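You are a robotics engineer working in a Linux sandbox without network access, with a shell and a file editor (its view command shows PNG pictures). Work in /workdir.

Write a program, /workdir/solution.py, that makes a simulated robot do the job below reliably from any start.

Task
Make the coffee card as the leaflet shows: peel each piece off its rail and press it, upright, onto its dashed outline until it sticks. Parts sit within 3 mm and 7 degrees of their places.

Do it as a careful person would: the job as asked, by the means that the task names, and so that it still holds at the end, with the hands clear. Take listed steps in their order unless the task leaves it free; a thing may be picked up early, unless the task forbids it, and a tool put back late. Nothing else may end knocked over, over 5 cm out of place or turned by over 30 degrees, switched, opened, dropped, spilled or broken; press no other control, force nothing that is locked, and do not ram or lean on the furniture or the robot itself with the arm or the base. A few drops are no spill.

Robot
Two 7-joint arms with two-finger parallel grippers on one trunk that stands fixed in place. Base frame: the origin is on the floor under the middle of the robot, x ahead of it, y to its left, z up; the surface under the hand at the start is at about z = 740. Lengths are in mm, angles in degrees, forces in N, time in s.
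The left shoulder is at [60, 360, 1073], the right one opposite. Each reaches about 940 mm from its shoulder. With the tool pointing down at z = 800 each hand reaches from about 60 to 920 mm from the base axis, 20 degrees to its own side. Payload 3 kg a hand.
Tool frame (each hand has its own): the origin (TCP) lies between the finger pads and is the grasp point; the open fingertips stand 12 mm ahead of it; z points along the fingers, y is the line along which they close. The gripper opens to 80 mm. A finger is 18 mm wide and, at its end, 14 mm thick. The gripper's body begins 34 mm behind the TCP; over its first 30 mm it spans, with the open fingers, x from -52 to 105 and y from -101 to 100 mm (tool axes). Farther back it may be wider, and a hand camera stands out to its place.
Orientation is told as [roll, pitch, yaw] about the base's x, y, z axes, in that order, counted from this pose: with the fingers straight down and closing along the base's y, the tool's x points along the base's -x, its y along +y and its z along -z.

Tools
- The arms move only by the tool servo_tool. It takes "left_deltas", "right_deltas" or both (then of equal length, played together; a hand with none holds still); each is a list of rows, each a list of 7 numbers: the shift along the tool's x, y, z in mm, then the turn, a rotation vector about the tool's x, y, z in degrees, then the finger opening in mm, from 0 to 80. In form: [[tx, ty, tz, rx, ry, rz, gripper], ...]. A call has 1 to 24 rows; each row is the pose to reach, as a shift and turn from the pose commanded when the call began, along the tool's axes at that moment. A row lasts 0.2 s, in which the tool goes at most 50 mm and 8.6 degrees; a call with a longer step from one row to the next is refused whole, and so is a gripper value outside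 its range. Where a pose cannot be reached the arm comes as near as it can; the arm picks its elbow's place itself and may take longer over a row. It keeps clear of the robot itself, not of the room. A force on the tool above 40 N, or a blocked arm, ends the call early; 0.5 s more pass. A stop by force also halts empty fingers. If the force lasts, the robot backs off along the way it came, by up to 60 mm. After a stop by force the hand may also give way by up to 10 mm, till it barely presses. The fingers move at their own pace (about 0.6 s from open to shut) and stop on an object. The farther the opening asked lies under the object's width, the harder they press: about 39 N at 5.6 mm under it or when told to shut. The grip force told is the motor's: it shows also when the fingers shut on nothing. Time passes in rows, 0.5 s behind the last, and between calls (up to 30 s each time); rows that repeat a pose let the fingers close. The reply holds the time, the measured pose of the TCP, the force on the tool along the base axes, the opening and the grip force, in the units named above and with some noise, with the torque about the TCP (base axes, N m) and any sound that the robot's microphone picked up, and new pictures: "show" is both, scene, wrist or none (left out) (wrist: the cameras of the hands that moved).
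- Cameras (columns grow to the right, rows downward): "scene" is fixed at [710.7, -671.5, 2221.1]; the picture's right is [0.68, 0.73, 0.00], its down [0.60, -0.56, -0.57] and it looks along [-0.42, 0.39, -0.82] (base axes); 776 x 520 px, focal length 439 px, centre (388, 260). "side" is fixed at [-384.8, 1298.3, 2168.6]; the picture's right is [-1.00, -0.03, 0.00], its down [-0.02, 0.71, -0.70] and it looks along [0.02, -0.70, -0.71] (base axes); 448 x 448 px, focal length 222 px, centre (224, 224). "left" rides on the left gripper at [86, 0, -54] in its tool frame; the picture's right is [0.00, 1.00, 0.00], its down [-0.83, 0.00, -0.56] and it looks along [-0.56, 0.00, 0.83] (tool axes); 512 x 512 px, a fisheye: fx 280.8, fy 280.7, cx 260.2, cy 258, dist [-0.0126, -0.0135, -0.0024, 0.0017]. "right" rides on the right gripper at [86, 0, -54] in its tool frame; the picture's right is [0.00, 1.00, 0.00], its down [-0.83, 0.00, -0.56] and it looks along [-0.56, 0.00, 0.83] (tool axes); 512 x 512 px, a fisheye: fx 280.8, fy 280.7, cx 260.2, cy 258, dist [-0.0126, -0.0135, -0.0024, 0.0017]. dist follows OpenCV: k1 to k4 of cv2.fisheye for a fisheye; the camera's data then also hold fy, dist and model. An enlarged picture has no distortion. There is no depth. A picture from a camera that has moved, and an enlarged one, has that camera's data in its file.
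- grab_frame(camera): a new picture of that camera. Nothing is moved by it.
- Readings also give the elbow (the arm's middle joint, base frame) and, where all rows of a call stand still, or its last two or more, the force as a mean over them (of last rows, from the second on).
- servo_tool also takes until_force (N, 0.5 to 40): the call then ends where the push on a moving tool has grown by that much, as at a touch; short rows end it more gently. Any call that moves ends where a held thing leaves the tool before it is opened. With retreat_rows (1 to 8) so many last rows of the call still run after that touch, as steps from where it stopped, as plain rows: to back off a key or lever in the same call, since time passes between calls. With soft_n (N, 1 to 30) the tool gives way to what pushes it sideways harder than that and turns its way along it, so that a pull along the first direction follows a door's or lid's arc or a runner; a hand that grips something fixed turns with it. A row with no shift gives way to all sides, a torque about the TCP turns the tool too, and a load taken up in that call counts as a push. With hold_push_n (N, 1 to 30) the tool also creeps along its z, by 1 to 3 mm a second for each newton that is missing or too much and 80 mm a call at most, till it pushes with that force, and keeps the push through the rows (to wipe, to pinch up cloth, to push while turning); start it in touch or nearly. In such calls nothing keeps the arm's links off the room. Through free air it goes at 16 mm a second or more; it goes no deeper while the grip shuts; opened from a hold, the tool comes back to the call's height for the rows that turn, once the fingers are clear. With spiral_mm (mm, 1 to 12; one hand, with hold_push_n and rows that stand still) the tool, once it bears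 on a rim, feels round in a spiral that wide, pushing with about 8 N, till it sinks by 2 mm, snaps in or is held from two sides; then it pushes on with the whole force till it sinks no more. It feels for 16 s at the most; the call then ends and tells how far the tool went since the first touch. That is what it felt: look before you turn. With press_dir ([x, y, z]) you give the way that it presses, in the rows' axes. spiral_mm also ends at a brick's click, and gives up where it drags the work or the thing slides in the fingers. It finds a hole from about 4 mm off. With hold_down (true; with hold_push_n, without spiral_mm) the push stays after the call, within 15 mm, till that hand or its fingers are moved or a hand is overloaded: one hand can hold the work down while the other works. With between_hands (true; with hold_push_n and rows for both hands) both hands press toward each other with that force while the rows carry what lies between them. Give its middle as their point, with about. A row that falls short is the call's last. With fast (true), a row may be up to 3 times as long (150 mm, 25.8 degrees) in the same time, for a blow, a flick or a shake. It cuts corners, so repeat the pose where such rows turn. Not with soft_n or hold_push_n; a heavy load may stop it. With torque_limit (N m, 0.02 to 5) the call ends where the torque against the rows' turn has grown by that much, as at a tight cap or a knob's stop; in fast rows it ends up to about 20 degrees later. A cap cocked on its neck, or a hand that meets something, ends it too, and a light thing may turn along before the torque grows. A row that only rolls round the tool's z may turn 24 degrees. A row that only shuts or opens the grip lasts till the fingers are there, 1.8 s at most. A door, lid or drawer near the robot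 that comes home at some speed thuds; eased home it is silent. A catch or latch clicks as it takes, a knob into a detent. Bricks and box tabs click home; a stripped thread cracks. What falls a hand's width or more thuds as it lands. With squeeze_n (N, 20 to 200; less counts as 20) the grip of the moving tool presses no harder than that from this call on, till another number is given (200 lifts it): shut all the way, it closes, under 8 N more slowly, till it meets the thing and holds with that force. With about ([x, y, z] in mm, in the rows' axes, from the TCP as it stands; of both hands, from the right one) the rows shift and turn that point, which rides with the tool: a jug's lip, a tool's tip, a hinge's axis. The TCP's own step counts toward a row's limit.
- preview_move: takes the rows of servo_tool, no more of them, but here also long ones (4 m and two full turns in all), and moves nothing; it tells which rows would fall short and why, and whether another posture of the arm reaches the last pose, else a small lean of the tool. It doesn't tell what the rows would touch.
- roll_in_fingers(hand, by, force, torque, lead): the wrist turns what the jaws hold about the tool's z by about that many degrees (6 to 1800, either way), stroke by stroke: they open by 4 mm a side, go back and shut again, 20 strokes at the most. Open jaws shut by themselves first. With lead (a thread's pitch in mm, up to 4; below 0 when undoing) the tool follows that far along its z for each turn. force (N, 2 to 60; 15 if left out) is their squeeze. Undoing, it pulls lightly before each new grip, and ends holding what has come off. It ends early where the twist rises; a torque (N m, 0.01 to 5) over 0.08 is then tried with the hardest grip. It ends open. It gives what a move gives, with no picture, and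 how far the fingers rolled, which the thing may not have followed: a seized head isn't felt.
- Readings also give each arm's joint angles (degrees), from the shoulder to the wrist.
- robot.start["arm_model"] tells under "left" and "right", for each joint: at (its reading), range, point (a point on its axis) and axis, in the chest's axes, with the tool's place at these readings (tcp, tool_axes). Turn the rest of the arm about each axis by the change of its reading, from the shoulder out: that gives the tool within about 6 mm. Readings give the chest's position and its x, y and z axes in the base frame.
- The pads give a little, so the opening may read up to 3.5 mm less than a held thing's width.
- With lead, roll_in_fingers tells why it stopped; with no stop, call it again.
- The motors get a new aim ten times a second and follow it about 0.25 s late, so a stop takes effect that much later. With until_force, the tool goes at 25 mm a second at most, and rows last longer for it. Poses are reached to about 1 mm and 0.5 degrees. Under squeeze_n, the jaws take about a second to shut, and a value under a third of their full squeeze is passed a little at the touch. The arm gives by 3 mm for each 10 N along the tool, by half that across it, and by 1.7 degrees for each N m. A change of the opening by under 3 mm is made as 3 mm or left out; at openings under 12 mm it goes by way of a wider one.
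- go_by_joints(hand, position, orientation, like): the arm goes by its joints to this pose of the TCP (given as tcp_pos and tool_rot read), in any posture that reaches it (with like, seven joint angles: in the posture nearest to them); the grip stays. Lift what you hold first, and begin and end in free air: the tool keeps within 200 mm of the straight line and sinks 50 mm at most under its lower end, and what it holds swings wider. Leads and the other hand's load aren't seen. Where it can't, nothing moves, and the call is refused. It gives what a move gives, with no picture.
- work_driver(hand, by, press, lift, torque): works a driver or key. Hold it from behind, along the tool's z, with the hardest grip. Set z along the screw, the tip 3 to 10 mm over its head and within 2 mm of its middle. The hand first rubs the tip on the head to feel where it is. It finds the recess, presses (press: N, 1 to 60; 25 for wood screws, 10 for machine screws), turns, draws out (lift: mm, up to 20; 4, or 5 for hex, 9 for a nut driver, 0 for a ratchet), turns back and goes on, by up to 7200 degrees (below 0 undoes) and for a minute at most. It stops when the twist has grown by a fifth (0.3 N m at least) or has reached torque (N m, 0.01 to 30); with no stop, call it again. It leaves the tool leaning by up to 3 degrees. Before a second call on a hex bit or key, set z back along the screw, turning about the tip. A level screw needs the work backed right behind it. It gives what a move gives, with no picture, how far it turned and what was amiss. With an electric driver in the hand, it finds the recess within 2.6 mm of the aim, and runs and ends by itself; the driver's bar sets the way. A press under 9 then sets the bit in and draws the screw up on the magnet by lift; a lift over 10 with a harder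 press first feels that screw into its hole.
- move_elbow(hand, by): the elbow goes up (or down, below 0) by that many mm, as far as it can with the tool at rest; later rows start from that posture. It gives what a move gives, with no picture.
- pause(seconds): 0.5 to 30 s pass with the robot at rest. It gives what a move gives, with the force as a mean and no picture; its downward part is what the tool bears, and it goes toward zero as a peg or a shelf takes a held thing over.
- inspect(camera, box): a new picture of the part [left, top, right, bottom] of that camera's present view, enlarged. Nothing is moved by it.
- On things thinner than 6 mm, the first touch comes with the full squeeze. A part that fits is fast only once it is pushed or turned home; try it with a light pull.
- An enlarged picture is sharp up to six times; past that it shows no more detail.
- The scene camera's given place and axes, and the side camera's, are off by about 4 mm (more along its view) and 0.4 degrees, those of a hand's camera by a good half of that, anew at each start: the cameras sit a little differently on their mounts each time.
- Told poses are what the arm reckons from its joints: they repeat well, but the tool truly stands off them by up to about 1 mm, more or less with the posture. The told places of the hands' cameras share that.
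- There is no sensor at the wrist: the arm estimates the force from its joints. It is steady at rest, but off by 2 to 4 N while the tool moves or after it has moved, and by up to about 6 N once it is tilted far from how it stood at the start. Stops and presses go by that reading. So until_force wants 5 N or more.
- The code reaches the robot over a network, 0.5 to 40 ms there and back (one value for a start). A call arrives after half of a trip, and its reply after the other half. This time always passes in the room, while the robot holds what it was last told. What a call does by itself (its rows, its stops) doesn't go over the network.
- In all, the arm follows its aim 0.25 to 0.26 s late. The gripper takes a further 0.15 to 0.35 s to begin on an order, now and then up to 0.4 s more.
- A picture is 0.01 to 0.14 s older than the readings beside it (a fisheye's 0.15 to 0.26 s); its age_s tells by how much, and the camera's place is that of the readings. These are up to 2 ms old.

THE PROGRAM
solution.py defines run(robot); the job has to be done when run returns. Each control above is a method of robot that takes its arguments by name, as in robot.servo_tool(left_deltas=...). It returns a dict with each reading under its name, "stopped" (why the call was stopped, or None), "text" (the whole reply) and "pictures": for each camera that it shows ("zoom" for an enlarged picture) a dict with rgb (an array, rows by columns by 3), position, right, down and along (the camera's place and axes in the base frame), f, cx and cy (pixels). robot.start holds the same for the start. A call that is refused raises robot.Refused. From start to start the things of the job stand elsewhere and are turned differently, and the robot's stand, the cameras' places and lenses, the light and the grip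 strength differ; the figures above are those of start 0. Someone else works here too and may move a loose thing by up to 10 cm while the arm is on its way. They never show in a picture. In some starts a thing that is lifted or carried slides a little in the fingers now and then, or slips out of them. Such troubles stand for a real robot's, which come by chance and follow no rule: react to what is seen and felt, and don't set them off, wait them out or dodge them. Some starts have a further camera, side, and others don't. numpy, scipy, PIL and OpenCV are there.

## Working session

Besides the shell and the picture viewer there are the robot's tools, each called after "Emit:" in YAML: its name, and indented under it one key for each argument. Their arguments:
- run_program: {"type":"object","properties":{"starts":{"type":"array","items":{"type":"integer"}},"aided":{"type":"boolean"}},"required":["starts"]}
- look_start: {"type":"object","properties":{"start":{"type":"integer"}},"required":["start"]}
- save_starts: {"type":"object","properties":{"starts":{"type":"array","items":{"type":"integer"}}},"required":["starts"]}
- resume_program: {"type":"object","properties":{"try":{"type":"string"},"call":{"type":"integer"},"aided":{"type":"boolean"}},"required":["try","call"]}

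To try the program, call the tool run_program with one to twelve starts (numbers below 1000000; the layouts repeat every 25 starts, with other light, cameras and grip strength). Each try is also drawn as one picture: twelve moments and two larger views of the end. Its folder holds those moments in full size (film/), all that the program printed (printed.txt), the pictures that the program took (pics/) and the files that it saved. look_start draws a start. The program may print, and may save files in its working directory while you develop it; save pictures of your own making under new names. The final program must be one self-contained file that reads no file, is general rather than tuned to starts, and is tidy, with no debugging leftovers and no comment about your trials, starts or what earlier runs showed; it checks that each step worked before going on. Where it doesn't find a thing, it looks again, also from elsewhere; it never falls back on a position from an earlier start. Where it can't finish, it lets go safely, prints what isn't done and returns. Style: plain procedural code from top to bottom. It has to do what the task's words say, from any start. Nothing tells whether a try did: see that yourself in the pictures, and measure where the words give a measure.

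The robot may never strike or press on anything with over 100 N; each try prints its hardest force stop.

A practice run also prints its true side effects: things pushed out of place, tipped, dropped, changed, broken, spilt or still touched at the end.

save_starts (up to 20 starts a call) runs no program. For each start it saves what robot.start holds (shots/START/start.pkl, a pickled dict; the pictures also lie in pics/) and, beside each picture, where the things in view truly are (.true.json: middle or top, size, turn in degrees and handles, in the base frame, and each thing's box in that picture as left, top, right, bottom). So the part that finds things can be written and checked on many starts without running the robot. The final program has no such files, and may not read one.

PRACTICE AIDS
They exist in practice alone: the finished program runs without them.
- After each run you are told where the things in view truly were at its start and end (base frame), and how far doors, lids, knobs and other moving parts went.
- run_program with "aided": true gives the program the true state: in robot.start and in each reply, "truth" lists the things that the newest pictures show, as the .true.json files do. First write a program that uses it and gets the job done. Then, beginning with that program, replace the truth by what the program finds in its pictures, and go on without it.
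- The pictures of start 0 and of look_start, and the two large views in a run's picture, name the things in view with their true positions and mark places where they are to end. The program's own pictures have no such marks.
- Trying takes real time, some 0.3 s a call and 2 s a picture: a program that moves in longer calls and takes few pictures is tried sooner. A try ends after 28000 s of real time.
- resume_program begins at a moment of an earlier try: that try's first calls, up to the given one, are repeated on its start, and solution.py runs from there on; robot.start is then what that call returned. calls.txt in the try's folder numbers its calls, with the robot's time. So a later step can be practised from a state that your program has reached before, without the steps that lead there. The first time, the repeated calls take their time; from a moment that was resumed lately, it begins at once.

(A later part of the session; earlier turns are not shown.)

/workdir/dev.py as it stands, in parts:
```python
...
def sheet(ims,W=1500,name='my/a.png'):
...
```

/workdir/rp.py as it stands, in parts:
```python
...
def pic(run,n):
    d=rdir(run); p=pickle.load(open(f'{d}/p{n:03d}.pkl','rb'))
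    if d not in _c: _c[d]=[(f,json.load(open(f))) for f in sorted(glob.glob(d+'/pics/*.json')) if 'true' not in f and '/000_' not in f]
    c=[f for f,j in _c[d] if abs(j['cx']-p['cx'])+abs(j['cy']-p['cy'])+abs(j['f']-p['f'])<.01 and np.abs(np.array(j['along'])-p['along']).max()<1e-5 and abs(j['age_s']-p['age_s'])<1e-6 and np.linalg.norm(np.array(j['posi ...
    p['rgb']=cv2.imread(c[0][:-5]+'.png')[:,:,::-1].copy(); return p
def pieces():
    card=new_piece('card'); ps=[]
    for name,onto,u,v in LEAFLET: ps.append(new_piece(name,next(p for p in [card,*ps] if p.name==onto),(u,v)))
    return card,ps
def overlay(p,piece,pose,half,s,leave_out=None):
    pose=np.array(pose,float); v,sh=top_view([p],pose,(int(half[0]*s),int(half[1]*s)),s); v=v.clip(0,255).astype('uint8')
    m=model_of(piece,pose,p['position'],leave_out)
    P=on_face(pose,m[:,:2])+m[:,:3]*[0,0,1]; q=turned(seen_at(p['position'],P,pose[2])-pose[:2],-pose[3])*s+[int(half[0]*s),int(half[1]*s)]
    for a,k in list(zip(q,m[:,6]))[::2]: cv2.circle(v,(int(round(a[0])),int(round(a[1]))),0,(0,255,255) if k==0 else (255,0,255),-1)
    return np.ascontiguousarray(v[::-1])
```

Emit:
run_program:
  starts: [0,7,4,3]

```text
start 0: the program ran to its end; ended at 424 s after 184 calls; force stops 0; side effects: none; picture: runs/019_start0/film.png
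truly, at the start (base frame, mm): tan ribbed panel middle [680.0, 285.0, 760.0], turned -90.0 degrees; white lower panel middle [585.0, 285.0, 760.0], turned -90.0 degrees; red cup cutout middle [595.0, -165.0, 761.0], turned -90.0 degrees; steam cutout middle [680.0, -166.0, 761.0], turned -90.0 degrees; teal cup cutout middle [595.0, -220.0, 761.0], turned -90.0 degrees; steam cutout middle [680.0, -221.0, 761.0], turned -90.0 degrees; yellow cup cutout middle [595.0, -110.0, 761.0], turned -90.0 degrees; steam cutout middle [680.0, -111.0, 761.0], turned -90.0 degrees; oval coffee label middle [770.0, 330.0, 761.0], turned -90.0 degrees; pink greeting banner middle [770.0, 240.0, 761.0], turned -90.0 degrees; large brown card middle [680.0, 60.0, 751.0], turned -90.0 degrees; green project board middle [680.0, 60.0, 749.0], turned -90.0 degrees
truly, at the end (base frame, mm): tan ribbed panel middle [679.0, 285.0, 760.0], turned -90.0 degrees; white lower panel middle [557.0, 305.0, 757.0], turned 0.0 degrees; red cup cutout middle [595.0, -165.0, 761.0], turned -90.0 degrees; steam cutout middle [680.0, -165.0, 761.0], turned -90.0 degrees; small heart cutout middle [760.0, -165.0, 761.0], turned -90.0 degrees; teal cup cutout middle [595.0, -220.0, 761.0], turned -90.0 degrees; steam cutout middle [680.0, -220.0, 761.0], turned -90.0 degrees; small heart cutout middle [760.0, -220.0, 761.0], turned -90.0 degrees; small heart cutout middle [760.0, -110.0, 761.0], turned -90.0 degrees; oval coffee label middle [769.0, 330.0, 761.0], turned -90.0 degrees; pink greeting banner middle [769.0, 240.0, 761.0], turned -90.0 degrees
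Not done: the white panel isn't stuck on the card.
Not done: the tan panel isn't stuck on the card.
Not done: the yellow cup isn't stuck on the white panel.
Not done: the teal cup isn't stuck on the white panel.
Not done: the red cup isn't stuck on the white panel.
Not done: the banner isn't stuck on the tan panel.
Not done: the oval isn't stuck on the white panel.
Not done: the steam isn't stuck on the tan panel.
Not done: the steam isn't stuck on the tan panel.
Not done: the steam isn't stuck on the tan panel.
Not done: the heart isn't stuck on the red cup.
Not done: the heart isn't stuck on the teal cup.
Not done: the heart isn't stuck on the yellow cup.
S | white panel l/0/0 -1.9,2.6,0.1 | white panel l/0/0 S! S! S! LAYFAIL S! | white panel l/0/0 PICKFAIL S! | white panel l/0/0 PICKFAIL S! | white panel l/0/0 PICKFAIL S! | white panel l/0/0 PICKFAIL S! | white panel l/0/0 PICKFAIL S! | white panel l/0/0 PICKFAIL S!

start 7: the program ran to its end; ended at 699 s after 539 calls; force stops 0; side effects: none; picture: runs/019_start7/film.png
truly, at the start (base frame, mm): tan ribbed panel middle [730.0, 385.0, 760.0], turned -90.0 degrees; white lower panel middle [635.0, 385.0, 760.0], turned -90.0 degrees; red cup cutout middle [645.0, -65.0, 761.0], turned -90.0 degrees; steam cutout middle [730.0, -65.0, 761.0], turned -90.0 degrees; teal cup cutout middle [645.0, -120.0, 761.0], turned -90.0 degrees; steam cutout middle [730.0, -120.0, 761.0], turned -90.0 degrees; yellow cup cutout middle [645.0, -10.0, 761.0], turned -90.0 degrees; steam cutout middle [730.0, -10.0, 761.0], turned -90.0 degrees; oval coffee label middle [820.0, 430.0, 761.0], turned -90.0 degrees; pink greeting banner middle [820.0, 340.0, 761.0], turned -90.0 degrees; large brown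 card middle [730.0, 160.0, 751.0], turned -90.0 degrees; green project board middle [730.0, 160.0, 749.0], turned -90.0 degrees
truly, at the end (base frame, mm): tan ribbed panel middle [760.0, 162.0, 753.0], turned -89.0 degrees; white lower panel middle [700.0, 162.0, 753.0], turned -89.0 degrees; red cup cutout middle [704.0, 229.0, 755.0], turned -90.0 degrees; steam cutout middle [750.0, 135.0, 755.0], turned -89.0 degrees; small heart cutout middle [707.0, 101.0, 758.0], turned -90.0 degrees; teal cup cutout middle [706.0, 136.0, 755.0], turned -90.0 degrees; steam cutout middle [751.0, 98.0, 755.0], turned -89.0 degrees; small heart cutout middle [707.0, 139.0, 758.0], turned -89.0 degrees; yellow cup cutout middle [707.0, 99.0, 755.0], turned -89.0 degrees; steam cutout middle [750.0, 228.0, 755.0], turned -90.0 degrees; small heart cutout middle [704.0, 230.0, 758.0], turned -91.0 degrees; oval coffee label middle [705.0, 181.0, 755.0], turned -89.0 degrees; pink greeting banner middle [771.0, 181.0, 755.0], turned -89.0 degrees; stamped yellow t-shirt middle [582.0, -780.0, 742.0], its own corners (two of the hem, then the upper outer ends) [[350.0, -613.0, 742.0], [350.0, -946.0, 742.0], [696.0, -1032.0, 743.0], [696.0, -527.0, 743.0]], the middle of its top edge [784.0, -780.0, 742.0], 100% lying open
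S | white panel l/0/0 -1.0,2.2,0.0 | white panel l/0/0 -1.1,0.8,-0.0 P -0.9,0.8,-0.0 | tan panel l/0/0 0.5,-0.1,-0.0 P 0.5,-0.1,-0.1 | yellow cup l/0/0 -2.6,0.2,0.1 | yellow cup l/0/0 -1.4,0.3,0.1 P -1.4,0.3,0.1 | teal cup l/0/0 -2.1,0.7,0.2 | teal cup l/0/0 -1.7,0.4,-0.3 P -1.7,0.3,-0.3 | red cup l/0/0 -1.1,-0.4,-0.2 P -1.1,-0.4,-0.2 | banner l/0/0 0.2,0.0,0.2 P 0.3,-0.0,0.1 | oval l/0/0 -0.6,0.2,0.1 P -0.6,0.2,0.1 | steam l/90/0 UNSEEN S | steam l/90/0 0.9,-0.3,-0.5 P 0.9,-0.2,-0.6 | steam l/90/0 0.0,-1.3,0.1 P 0.1,-1.2,-0.0 | steam l/90/15 -0.1,-2.1,-0.9 | steam l/90/0 0.4,-0.8,0.1 P 0.5,-0.8,0.1 | heart l/90/15 -0.1,-2.4,7.5 | heart l/0/0 0.2,0.1,-1.2 P 0.1,0.1,-1.3 | heart r/90/10 -0.9,1.3,0.1 P -0.9,1.3,0.0 | heart r/90/5 -1.4,-2.8,0.0 | heart l/0/0 0.2,0.8,-0.1 P 0.2,0.8,-0.2

start 4: the program ran to its end; ended at 687 s after 510 calls; force stops 0; side effects: none; picture: runs/019_start4/film.png
truly, at the start (base frame, mm): tan ribbed panel middle [730.0, 285.0, 760.0], turned -90.0 degrees; white lower panel middle [635.0, 285.0, 760.0], turned -90.0 degrees; red cup cutout middle [645.0, -165.0, 761.0], turned -90.0 degrees; steam cutout middle [730.0, -166.0, 761.0], turned -90.0 degrees; teal cup cutout middle [645.0, -220.0, 761.0], turned -90.0 degrees; steam cutout middle [730.0, -221.0, 761.0], turned -90.0 degrees; small heart cutout middle [810.0, -220.0, 761.0], turned -90.0 degrees; yellow cup cutout middle [645.0, -110.0, 761.0], turned -90.0 degrees; steam cutout middle [730.0, -111.0, 761.0], turned -90.0 degrees; oval coffee label middle [820.0, 330.0, 761.0], turned -90.0 degrees; pink greeting banner middle [820.0, 240.0, 761.0], turned -90.0 degrees; large brown card middle [730.0, 60.0, 751.0], turned -90.0 degrees; green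 project board middle [730.0, 60.0, 749.0], turned -90.0 degrees
truly, at the end (base frame, mm): tan ribbed panel middle [759.0, 59.0, 753.0], turned -90.0 degrees; white lower panel middle [698.0, 60.0, 753.0], turned -90.0 degrees; red cup cutout middle [703.0, 126.0, 755.0], turned -90.0 degrees; steam cutout middle [751.0, -4.0, 755.0], turned -91.0 degrees; small heart cutout middle [703.0, 128.0, 758.0], turned -90.0 degrees; teal cup cutout middle [703.0, 31.0, 755.0], turned -90.0 degrees; steam cutout middle [750.0, 31.0, 755.0], turned -91.0 degrees; small heart cutout middle [703.0, 33.0, 758.0], turned -91.0 degrees; yellow cup cutout middle [703.0, -4.0, 755.0], turned -90.0 degrees; steam cutout middle [750.0, 126.0, 755.0], turned -90.0 degrees; small heart cutout middle [704.0, -3.0, 758.0], turned -89.0 degrees; oval coffee label middle [704.0, 77.0, 755.0], turned -90.0 degrees; pink greeting banner middle [769.0, 78.0, 755.0], turned -90.0 degrees
S | white panel l/0/0 -2.3,2.2,0.0 | white panel l/0/0 -2.5,2.1,-0.1 | white panel l/0/0 -1.3,1.2,-0.2 P -1.2,1.1,-0.1 | tan panel l/0/0 -0.1,0.9,-0.0 P -0.1,0.9,0.0 | yellow cup r/180/0 -0.4,-0.6,0.2 P -0.4,-0.6,0.3 | teal cup r/180/0 0.7,-0.5,-0.2 P 0.6,-0.5,-0.3 | red cup l/0/0 -0.6,-0.7,0.2 P -0.5,-0.7,0.2 | banner l/0/0 0.7,-1.6,-0.0 P 0.7,-1.6,0.0 | oval l/0/0 0.8,0.2,0.2 P 0.8,0.2,0.2 | steam l/90/10 -0.1,-0.9,-0.2 P -0.1,-1.0,-0.2 | steam r/90/5 1.4,-0.4,-0.5 P 1.4,-0.3,-0.5 | steam r/90/0 -0.2,0.8,-0.5 P -0.2,0.8,-0.6 | heart r/180/10 -0.1,0.1,-0.8 P -0.2,0.2,-0.4 | heart r/180/0 -2.2,-1.6,-0.9 | heart l/0/0 0.6,0.4,-0.8 P 0.5,0.4,-0.8 | heart r/180/0 UNSEEN S | heart r/180/0 UNSEEN S | heart r/180/0 0.5,1.3,0.0 P 0.5,1.3,0.1

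start 3: the program ran to its end; ended at 728 s after 521 calls; force stops 0; side effects: none; picture: runs/019_start3/film.png
truly, at the start (base frame, mm): tan ribbed panel middle [730.0, 235.0, 760.0], turned -90.0 degrees; white lower panel middle [635.0, 235.0, 760.0], turned -90.0 degrees; red cup cutout middle [645.0, -215.0, 761.0], turned -90.0 degrees; steam cutout middle [730.0, -215.0, 761.0], turned -90.0 degrees; teal cup cutout middle [645.0, -270.0, 761.0], turned -90.0 degrees; steam cutout middle [730.0, -270.0, 761.0], turned -90.0 degrees; yellow cup cutout middle [645.0, -160.0, 761.0], turned -90.0 degrees; steam cutout middle [730.0, -160.0, 761.0], turned -90.0 degrees; oval coffee label middle [820.0, 280.0, 761.0], turned -90.0 degrees; pink greeting banner middle [820.0, 190.0, 761.0], turned -90.0 degrees; large brown card middle [730.0, 10.0, 751.0], turned -90.0 degrees; green project board middle [730.0, 10.0, 749.0], turned -90.0 degrees
truly, at the end (base frame, mm): tan ribbed panel middle [762.0, 11.0, 753.0], turned -90.0 degrees; white lower panel middle [701.0, 12.0, 753.0], turned -91.0 degrees; red cup cutout middle [707.0, 77.0, 755.0], turned -91.0 degrees; steam cutout middle [752.0, -15.0, 755.0], turned -90.0 degrees; small heart cutout middle [706.0, -50.0, 758.0], turned -91.0 degrees; teal cup cutout middle [706.0, -17.0, 755.0], turned -91.0 degrees; steam cutout middle [753.0, -52.0, 755.0], turned -91.0 degrees; small heart cutout middle [704.0, -14.0, 758.0], turned -92.0 degrees; yellow cup cutout middle [706.0, -54.0, 755.0], turned -91.0 degrees; steam cutout middle [752.0, 78.0, 755.0], turned -91.0 degrees; small heart cutout middle [708.0, 78.0, 758.0], turned -90.0 degrees; oval coffee label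 middle [706.0, 30.0, 755.0], turned -91.0 degrees; pink greeting banner middle [774.0, 29.0, 755.0], turned -90.0 degrees
S | white panel l/0/0 -1.7,1.5,-0.0 | white panel l/0/0 -2.0,1.8,-0.0 | white panel l/0/0 -2.2,1.4,0.1 | white panel l/0/0 -2.8,1.4,-0.0 | white panel l/0/0 -1.1,1.0,-0.5 P -1.2,1.0,-0.5 | tan panel l/0/0 -0.1,0.6,0.0 P -0.1,0.7,0.0 | yellow cup r/180/0 LAYFAIL S | yellow cup r/180/0 0.7,0.4,-0.0 P 0.8,0.4,-0.1 | teal cup r/180/0 1.3,-0.5,0.3 P 1.3,-0.5,0.2 | red cup r/180/0 0.5,-0.4,0.1 P 0.5,-0.3,0.0 | banner l/0/0 1.3,0.2,0.5 P 1.4,0.1,0.5 | oval l/0/0 0.6,-0.5,-0.7 P 0.5,-0.5,-0.8 | steam r/90/10 -0.0,-1.0,-0.5 P -0.0,-1.0,-0.5 | steam r/90/0 -0.1,-1.1,0.5 P -0.2,-1.0,0.4 | steam r/90/0 -0.8,-0.2,0.1 P -0.8,-0.1,0.2 | heart r/180/0 0.4,1.1,-0.1 P 0.4,1.1,-0.1 | heart r/180/0 -2.5,1.7,-0.3 | heart r/180/0 -1.5,-1.0,-2.1 P -1.5,-1.0,-2.2 | heart r/180/0 -1.5,0.1,-1.1 P -1.5,0.1,-1.4
```

```bash
cd /workdir && for d in runs/019*; do echo $d; grep ERR $d/log.txt | cut -c1-150; tail -1 $d/log.txt; done; grep -v '\.\.\.$' runs/019_start0/log.txt | cut -c1-190 | sed -n '14,80p'
```

```text
runs/019_start0
  48.3   ERR white_panel left -90 0 arm -0.51 0.25 held 0.21 0.49 parent 2.2 1.87 total 1.9 2.61 turn 0.09
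 424.0 END real 660.53
runs/019_start3
  48.6   ERR white_panel left -90 0 arm -0.15 0.14 held 1.07 -0.09 parent 0.76 1.47 total 1.69 1.52 turn -0.02
  71.3   ERR white_panel left -90 0 arm -0.57 0.51 held 0.66 -0.22 parent 1.87 1.5 total 1.95 1.79 turn -0.02
  94.0   ERR white_panel left -90 0 arm -0.09 0.2 held 0.93 -0.13 parent 1.4 1.34 total 2.24 1.42 turn 0.1
 116.1   ERR white_panel left -90 0 arm -0.07 0.03 held 1.34 0.05 parent 1.49 1.32 total 2.76 1.4 turn -0.01
 138.7   ERR white_panel left -90 0 arm -0.26 -0.12 held -0.21 0.12 parent 1.54 0.97 total 1.08 0.97 turn -0.53
 205.3   ERR tan_panel left -90 0 arm -0.38 -0.01 held 0.09 -0.23 parent 0.43 0.87 total 0.13 0.63 turn 0.04
 303.2   ERR yellow_cup right 89 0 arm -0.33 -0.26 held 0.8 0.1 parent 0.24 -0.27 total 0.71 -0.44 turn -0.01
 341.6   ERR teal_cup right 89 0 arm 0.53 -0.34 held 0.7 0.16 parent 0.04 0.66 total 1.27 0.47 turn 0.29
 378.0   ERR red_cup right 89 0 arm -0.01 -0.07 held 1.0 -0.11 parent -0.48 0.52 total 0.51 0.35 turn 0.07
 426.6   ERR banner left -90 0 arm -0.54 0.11 held 0.14 0.64 parent -0.92 -0.61 total -1.32 0.14 turn 0.53
 465.4   ERR oval left -91 0 arm -0.56 -0.37 held 0.92 1.42 parent -0.95 -1.52 total -0.59 -0.47 turn -0.69
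 506.0   ERR steam right -1 10 arm 0.15 0.45 held 1.46 0.67 parent -0.65 -1.09 total 0.96 0.03 turn -0.49
 544.9   ERR steam right 0 0 arm -0.19 0.35 held 0.77 -0.1 parent 0.48 -0.14 total 1.05 0.11 turn 0.51
 580.9   ERR steam right 0 0 arm -1.04 0.42 held 1.09 -0.18 parent 0.09 0.52 total 0.15 0.76 turn 0.13
 619.9   ERR heart right 89 0 arm 0.13 -0.63 held -0.52 -0.41 parent 0.78 -0.05 total 0.39 -1.08 turn -0.07
 654.9   ERR heart right 89 0 arm -0.14 -0.6 held -2.07 -0.46 parent -0.31 -0.6 total -2.52 -1.66 turn -0.27
 674.0   ERR heart right 89 0 arm -0.58 -0.66 held -0.83 0.72 parent -0.12 0.92 total -1.53 0.97 turn -2.12
 710.6   ERR heart right 89 0 arm -0.24 -0.85 held -0.41 0.18 parent -0.85 0.56 total -1.49 -0.11 turn -1.06
 728.4 END real 983.74
runs/019_start4
  48.7   ERR white_panel left -90 0 arm -0.05 -0.09 held 0.06 0.15 parent 2.26 2.18 total 2.27 2.23 turn 0.02
  70.8   ERR white_panel left -90 0 arm -0.07 -0.44 held 0.11 -0.04 parent 2.41 2.54 total 2.45 2.07 turn -0.1
  92.3   ERR white_panel left -90 0 arm -0.47 0.13 held 0.6 -0.22 parent 1.2 1.27 total 1.33 1.18 turn -0.16
 151.6   ERR tan_panel left -90 0 arm -0.7 -0.21 held 0.73 -0.88 parent 0.11 2.0 total 0.13 0.91 turn -0.01
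 217.2   ERR yellow_cup right 90 0 arm -0.67 -0.1 held 0.56 0.3 parent -0.28 0.39 total -0.39 0.6 turn 0.16
 252.4   ERR teal_cup right 90 0 arm -0.04 0.12 held 1.33 -0.28 parent -0.63 0.64 total 0.65 0.47 turn -0.19
 295.3   ERR red_cup left -90 0 arm -0.27 -0.97 held 0.12 0.35 parent 0.7 -0.11 total 0.56 -0.74 turn 0.24
 329.8   ERR banner left -90 0 arm 0.04 -0.65 held 0.25 0.76 parent -0.95 -1.66 total -0.65 -1.56 turn -0.03
 365.6   ERR oval left -90 0 arm -0.1 -0.78 held 1.08 0.28 parent -1.74 0.66 total -0.76 0.16 turn 0.22
 401.7   ERR steam left 3 10 arm 0.25 -0.45 held 1.78 0.33 parent -1.09 0.26 total 0.94 0.14 turn -0.2
 442.4   ERR steam right 0 5 arm -0.84 -0.26 held 1.62 0.25 parent -0.43 -1.41 total 0.35 -1.41 turn -0.54
 477.1   ERR steam right 0 0 arm -0.94 0.17 held 0.18 0.14 parent -0.03 -0.06 total -0.78 0.25 turn -0.52
 514.0   ERR heart right 91 10 arm -0.43 -0.02 held -0.69 0.15 parent 1.02 -0.24 total -0.1 -0.11 turn -0.8
 551.2   ERR heart right 90 0 arm -0.8 0.08 held 0.19 0.78 parent -1.61 0.78 total -2.21 1.64 turn -0.85
 577.9   ERR heart left -90 0 arm 0.05 0.2 held -0.63 0.66 parent 0.01 -0.5 total -0.56 0.36 turn -0.79
 669.4   ERR heart right 90 0 arm 0.66 -0.59 held -0.45 -0.25 parent 0.3 -0.44 total 0.51 -1.29 turn 0.02
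 687.0 END real 939.6
runs/019_start7
  47.7   ERR white_panel left -90 0 arm -0.93 0.4 held 1.03 -0.16 parent 0.9 1.97 total 1.0 2.21 turn 0.03
  69.7   ERR white_panel left -90 0 arm -0.66 -0.09 held -1.14 -0.08 parent 2.92 0.99 total 1.12 0.82 turn -0.02
 131.2   ERR tan_panel left -90 0 arm -0.06 -0.11 held 0.47 0.17 parent -0.94 -0.12 total -0.53 -0.07 turn -0.0
 192.7   ERR yellow_cup left -90 0 arm 1.06 0.71 held 0.77 0.75 parent 0.78 -1.29 total 2.61 0.17 turn 0.06
 211.1   ERR yellow_cup left -90 0 arm 0.56 0.6 held 0.76 -0.15 parent 0.07 -0.13 total 1.39 0.32 turn 0.12
 248.3   ERR teal_cup left -90 0 arm 0.65 0.64 held 0.67 -0.1 parent 0.73 0.14 total 2.06 0.69 turn 0.19
 266.8   ERR teal_cup left -90 0 arm 0.73 0.47 held 0.81 -0.14 parent 0.19 0.02 total 1.73 0.35 turn -0.28
 305.1   ERR red_cup left -90 0 arm 0.69 -0.07 held 1.02 0.75 parent -0.58 -1.12 total 1.13 -0.43 turn -0.18
 339.9   ERR banner left -90 0 arm 0.44 0.51 held -0.1 -0.23 parent -0.57 -0.27 total -0.23 -0.0 turn 0.16
 378.4   ERR oval left -90 0 arm 0.48 0.31 held 0.94 0.47 parent -0.82 -0.58 total 0.6 0.21 turn 0.07
 441.6   ERR steam left 3 0 arm -0.03 -0.62 held 0.03 -0.92 parent 0.35 0.64 total 0.34 -0.9 turn -0.52
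 478.1   ERR steam left 1 0 arm 0.97 -0.37 held 0.44 0.53 parent -0.14 -0.17 total 1.28 -0.01 turn 0.09
 513.7   ERR steam left 2 15 arm 0.21 -0.34 held 1.67 -0.81 parent 0.19 1.34 total 2.07 0.2 turn -0.93
 532.0   ERR steam left 2 0 arm 0.44 -0.29 held 0.51 0.03 parent -0.14 -0.15 total 0.82 -0.4 turn 0.14
 566.9   ERR heart left 0 15 arm -0.4 0.3 held 3.0 -0.13 parent -0.16 -0.04 total 2.43 0.13 turn 7.46
 587.1   ERR heart left -90 0 arm 0.31 0.77 held -0.31 -0.27 parent -0.15 -0.36 total -0.15 0.15 turn -1.24
 624.4   ERR heart right -1 10 arm 0.19 0.49 held -1.33 -0.71 parent -0.11 1.13 total -1.25 0.91 turn 0.08
 658.9   ERR heart right 0 5 arm 0.87 -0.25 held 1.06 1.73 parent 0.84 -0.11 total 2.77 1.37 turn 0.05
 684.2   ERR heart left -90 0 arm -0.15 0.24 held 0.05 0.01 parent -0.14 0.52 total -0.24 0.77 turn -0.15
 698.8 END real 964.53
   4.7     find heart pic 7 n 4 [0.7, 0.7, 0.69, 0.47, 0.47, 0.44, 0.43, 0.38, 0.31] [759.71, -107.73, 765.5, -88.23] dz 3.5 guess [678.58, 59.15, 762.0, -89.6] t 1.3
   4.7   survey => True S [678.58, 59.15, 751.0, -89.6] {'white panel': 1, 'tan panel': 1, 'yellow cup': 1, 'teal cup': 1, 'red cup': 1, 'banner': 1, 'oval': 1, 'steam': 3, 'heart': 3}
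   4.7   choose => 
white panel l/0/0
  24.6          l 13 [583.9, 285.8, 783.3, -89.9] err [0.1, 0.3, -0.7, -0.3] F [-0.7, -0.8, -0.2] gap 61.9 0.0  
  24.6     find white panel pic 8 n 1 [0.88] [584.67, 284.73, 762.51, -89.55] dz 3.51 guess [583.77, 285.48, 759.0, -89.6] t 1.5
  27.1          l 2 [584.7, 282.8, 771.4, -89.8] err [-0.0, -0.5, 0.4, -0.3] F [-0.5, 0.1, 0.4] gap 61.9 0.1  
  28.1          l 2 [584.7, 283.4, 762.7, -89.8] err [-0.0, 0.1, -0.3, -0.3] F [-0.3, 0.0, -0.1] gap 61.9 0.0  
  31.6          l 16 [585.3, 283.0, 751.1, -89.8] err [0.6, -0.3, 6.1, -0.3] F [0.2, 0.1, -0.4] gap 61.9 0.0 stopped in row 15 (left hand): TOUCH 
  32.5          l 2 [584.6, 283.8, 758.0, -89.8] err [-0.1, 0.4, -0.4, -0.3] F [-0.5, -0.1, 0.2] gap 61.9 0.1  
  33.9          l 2 [584.7, 283.8, 758.1, -89.8] err [-0.0, 0.4, -0.3, -0.3] F [-0.4, -0.1, 0.2] gap 58.0 0.1  
  35.1          l 2 [584.8, 283.8, 758.1, -89.8] err [0.1, 0.4, -0.3, -0.3] F [-0.4, -0.1, -0.1] gap 55.1 17.4  
  36.4          l 4 [584.9, 283.4, 762.9, -89.8] err [0.2, -0.0, -0.2, -0.3] F [-1.1, 0.0, -0.4] gap 55.1 17.8  
  37.5          l 3 [584.7, 282.8, 783.4, -89.8] err [-0.0, -0.6, -0.7, -0.3] F [-0.6, 1.0, -1.0] gap 55.1 17.9  
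  37.5   pick_up => [0.39, -0.07, 3.0, 0.25] mat 751.1 
  40.3          l 11 [650.2, 60.4, 776.2, -89.8] err [0.0, -0.6, 0.1, 0.1] F [0.2, 1.4, 0.6] gap 55.1 17.8  
  40.3     find white panel pic 9 n 1 [0.85] [649.58, 61.1, 779.89, -89.66] dz 0.69 guess [650.11, 60.01, 779.2, -89.55] t 0.9
  40.3     find card pic 9 n 1 [0.81] [681.43, 59.58, 750.26, -89.6] dz -1.84 guess [680.57, 60.78, 752.1, -89.6] t 0.5
  42.7          l 2 [651.2, 60.3, 766.1, -89.8] err [-0.3, -0.9, 0.0, -0.1] F [0.3, 0.6, 1.1] gap 55.1 17.5  
  43.9          l 3 [651.7, 60.6, 755.3, -89.8] err [0.2, -0.6, -0.3, -0.1] F [0.2, 0.5, 0.5] gap 55.1 17.2  
  45.2          l 4 [651.7, 60.7, 752.0, -89.8] err [0.2, -0.5, 0.2, -0.1] F [-0.3, 1.3, 2.8] gap 55.1 17.3  
  46.5          l 2 [651.7, 60.7, 752.0, -89.8] err [0.2, -0.5, 0.2, -0.1] F [0.2, 1.3, 1.9] gap 62.1 0.0  
  48.3          l 6 [651.4, 60.8, 783.8, -89.8] err [-0.1, -0.4, -0.3, -0.1] F [-0.7, 0.1, -0.9] gap 62.1 0.1  
  48.3   lay_down => True 
  48.3     find card pic 10 n 1 [0.79] [679.51, 59.42, 752.64, -89.71] dz 0.54 guess [680.57, 60.78, 752.1, -89.6] t 0.5
  48.3     find white panel pic 10 n 1 [0.88] [651.59, 61.29, 754.77, -89.62] dz 0.67 guess [649.01, 58.81, 754.1, -89.71] t 0.7
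  48.3   check_place => [651.61, 60.72, 754.1, -89.62] -1.9,2.6,0.1
  48.3   ERR white_panel left -90 0 arm -0.51 0.25 held 0.21 0.49 parent 2.2 1.87 total 1.9 2.61 turn 0.09
  48.3   choose => 
white panel l/0/0
  50.5          l 2 [651.4, 60.8, 783.7, -89.8] err [-0.2, 0.1, -0.4, -0.2] F [-0.7, 0.3, -1.0] gap 62.1 0.1  
  50.5     find white panel pic 11 n 1 [0.87] [651.56, 61.34, 754.81, -89.63] dz -4.29 guess [651.61, 60.72, 759.1, -89.62] t 1.2
  52.7          l 2 [651.5, 60.9, 764.8, -89.8] err [-0.1, -0.7, -0.3, -0.2] F [0.1, -0.1, 1.5] gap 62.1 0.0  
  53.6          l 2 [651.4, 61.3, 757.1, -89.8] err [-0.2, -0.3, -0.0, -0.2] F [0.9, -0.9, 1.7] gap 62.1 0.1  
  55.8          l 11 [651.4, 61.3, 751.8, -89.8] err [-0.2, -0.3, 6.7, -0.2] F [-0.6, -0.6, 2.5] gap 62.1 0.1 stopped in row 8 (left hand): TOUCH 
  56.5          l 1 [651.5, 59.5, 752.1, -89.8] err [-0.1, -1.0, 0.1, -0.2] F [0.0, 0.9, 1.2] gap 62.1 0.1  
  57.8          l 2 [651.5, 59.5, 752.1, -89.8] err [-0.1, -1.0, 0.1, -0.2] F [0.0, 0.7, 1.1] gap 58.1 0.0  
  59.4          l 2 [651.5, 59.5, 752.1, -89.8] err [-0.1, -1.0, 0.1, -0.2] F [-0.1, 0.9, 1.0] gap 55.1 17.7  
  60.5          l 3 [651.3, 59.8, 755.5, -89.8] err [-0.3, -0.7, -0.3, -0.2] F [-0.8, -0.3, 0.4] gap 55.1 17.8  
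  61.9          l 4 [651.2, 59.9, 783.9, -89.8] err [-0.4, -0.6, -0.2, -0.2] F [-1.1, 0.9, 0.4] gap 55.1 17.7  
  61.9   pick_up => [-0.98, 0.09, 1.7, 0.17] mat 751.1 
  62.8          l 2 [649.9, 59.7, 777.8, -89.8] err [-0.1, 0.1, 0.4, -0.0] F [-0.8, 0.2, 0.8] gap 55.1 18.0  
  62.8     find white panel pic 12 n 1 [0.85] [649.57, 61.43, 780.87, -89.63] dz 1.37 guess [649.98, 60.68, 779.5, -89.63] t 0.9
  62.8     find card pic 12 n 0 [0.3] [674.76, 62.15, 750.23, -89.61] dz -1.87 guess [680.57, 60.78, 752.1, -89.6] t 0.5
  67.5          l 13 [658.2, 58.7, 1061.5, -0.2] err [-0.4, -0.5, 0.4, -0.2] F [-0.4, 0.8, -0.6] gap 55.1 18.0  
  69.5          l 7 [658.4, 259.3, 1061.6, 0.1] err [-0.2, 0.2, 0.5, 0.1] F [-1.4, 0.5, -0.4] gap 55.1 18.1  
  72.3          l 10 [660.1, -97.5, 1060.2, -0.3] err [-0.3, -1.0, -0.9, -0.3] F [-0.2, 0.0, 0.7] gap 55.1 18.0  
  74.4          l 3 [656.2, -140.3, 1060.7, -0.0] err [-2.4, 0.5, -0.4, -0.0] F [-1.0, 1.6, 0.0] gap 55.1 17.7  
  75.1          l 2 [656.3, -140.1, 1060.9, -0.0] err [-2.3, 0.7, -0.2, -0.0] F [-1.0, 1.6, 0.0] gap 55.1 17.8  
  76.1          l 2 [656.4, -139.8, 1060.6, -0.0] err [-2.2, 1.0, -0.5, -0.0] F [-0.3, 0.8, 0.2] gap 55.1 18.0  
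  78.4          l 6 [658.3, 57.4, 1061.2, -0.1] err [0.3, 0.5, 0.1, -0.1] F [-0.7, -0.1, -0.1] gap 55.1 17.9  
  79.8          l 4 [558.3, 60.0, 1061.4, -0.1] err [-0.3, 0.9, 0.3, -0.1] F [-0.8, 1.9, 0.3] gap 55.1 18.2  
  82.1          l 8 [573.8, 307.7, 1060.4, -0.1] err [0.5, 1.1, -0.7, -0.1] F [-1.1, 1.5, 0.5] gap 55.1 18.1  
  82.1   survey => False S! [678.58, 59.15, 751.0, -89.6] {'white panel': 0, 'tan panel': 1, 'yellow cup': 1, 'teal cup': 1, 'red cup': 1, 'banner': 1, 'oval': 1, 'steam': 3, 'heart': 3}
  86.2          l 17 [649.5, 60.3, 776.8, -89.9] err [-0.9, -0.3, -0.6, -0.1] F [-0.5, 0.2, 0.5] gap 55.1 18.1  
  86.2     find white panel pic 20 n 1 [0.85] [649.31, 61.97, 779.96, -89.73] dz 1.46 guess [649.22, 60.29, 778.5, -89.73] t 1.0
  86.2     find card pic 20 n 0 [0.29] [678.63, 68.93, 754.09, -89.6] dz 1.99 guess [680.57, 60.78, 752.1, -89.6] t 0.5
  90.9          l 13 [658.7, 59.3, 1060.6, -0.2] err [0.1, 0.1, -0.5, -0.2] F [0.0, -0.1, 0.2] gap 55.1 18.2  
  92.3          l 4 [573.7, 58.3, 1060.5, -0.2] err [-0.1, 0.7, -0.6, -0.2] F [0.0, -0.9, 0.6] gap 55.1 17.7  
  94.4          l 7 [659.1, 260.1, 1060.0, -0.2] err [0.5, 0.9, -1.1, -0.2] F [-1.1, 0.6, 1.2] gap 55.1 18.4  
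  95.4          l 2 [659.0, 258.4, 1061.0, 0.3] err [0.4, -0.8, -0.1, 0.3] F [-1.1, 0.8, 0.4] gap 55.1 18.0  
  97.4          l 6 [660.6, 61.2, 1061.4, 0.3] err [0.6, -0.8, 0.3, 0.3] F [0.0, 1.5, 0.0] gap 55.1 18.3  
  99.5          l 7 [658.7, -134.6, 1061.5, 0.3] err [0.1, 6.2, 0.4, 0.3] F [-0.4, 0.7, 0.4] gap 55.1 17.4  
 100.2          l 2 [658.0, -135.1, 1061.5, 0.3] err [-0.6, 5.7, 0.4, 0.3] F [0.0, 0.4, 0.9] gap 55.1 18.0  
 102.9          l 2 [657.6, -139.4, 1059.9, -0.3] err [-1.0, 1.4, -1.2, -0.3] F [-0.1, 0.2, -1.1] gap 55.1 18.0  
 105.1          l 6 [657.7, 55.8, 1062.5, 0.2] err [0.9, -1.1, 1.4, 0.2] F [1.5, -0.6, 1.1] gap 55.1 18.0  
 106.0          l 2 [657.3, 56.3, 1060.8, -0.2] err [0.5, -0.6, -0.3, -0.2] F [0.5, 0.7, 0.2] gap 55.1 17.7  
```

View /workdir/runs/019_start0/film.png

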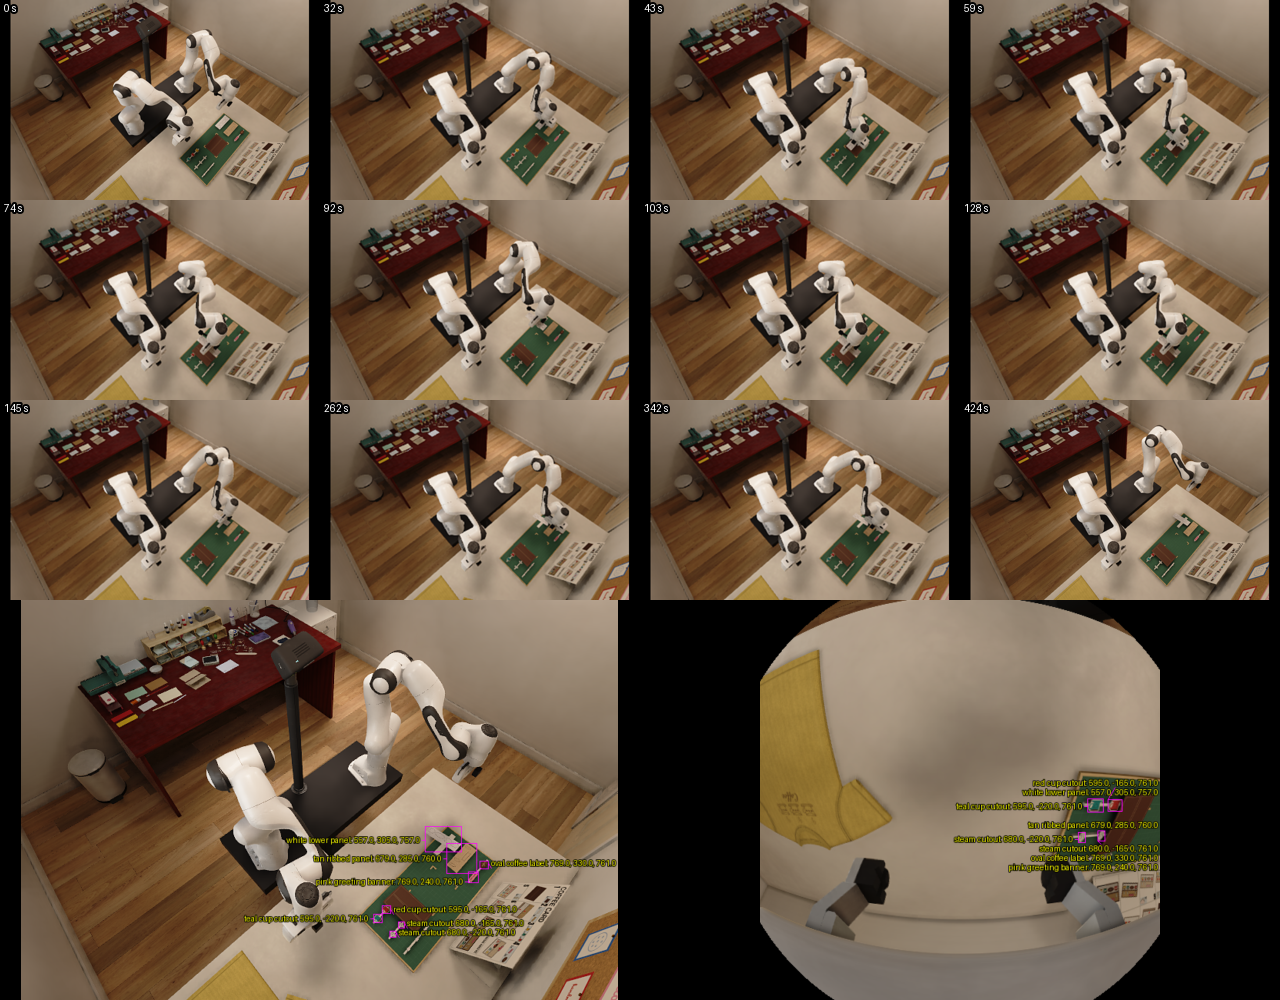

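```bash
cd /workdir && cat > t16.py <<'E'
from rp import *
card,ps=pieces()
p=pic('019_start0',9); q=pic('019_start0',10)
a=overlay(p,card,[681.43, 59.58, 750.26, -89.6],(100,75),7)
b=overlay(q,card,[679.51, 59.42, 752.64, -89.71],(100,75),7,ps[0])
sheet([cv2.resize(p['rgb'],(700,700)),cv2.resize(q['rgb'],(700,700)),a],1420)
print(p['rgb'].shape,p['f'])
E
python3 t16.py
```

```text
(512, 512, 3) 238.4
```

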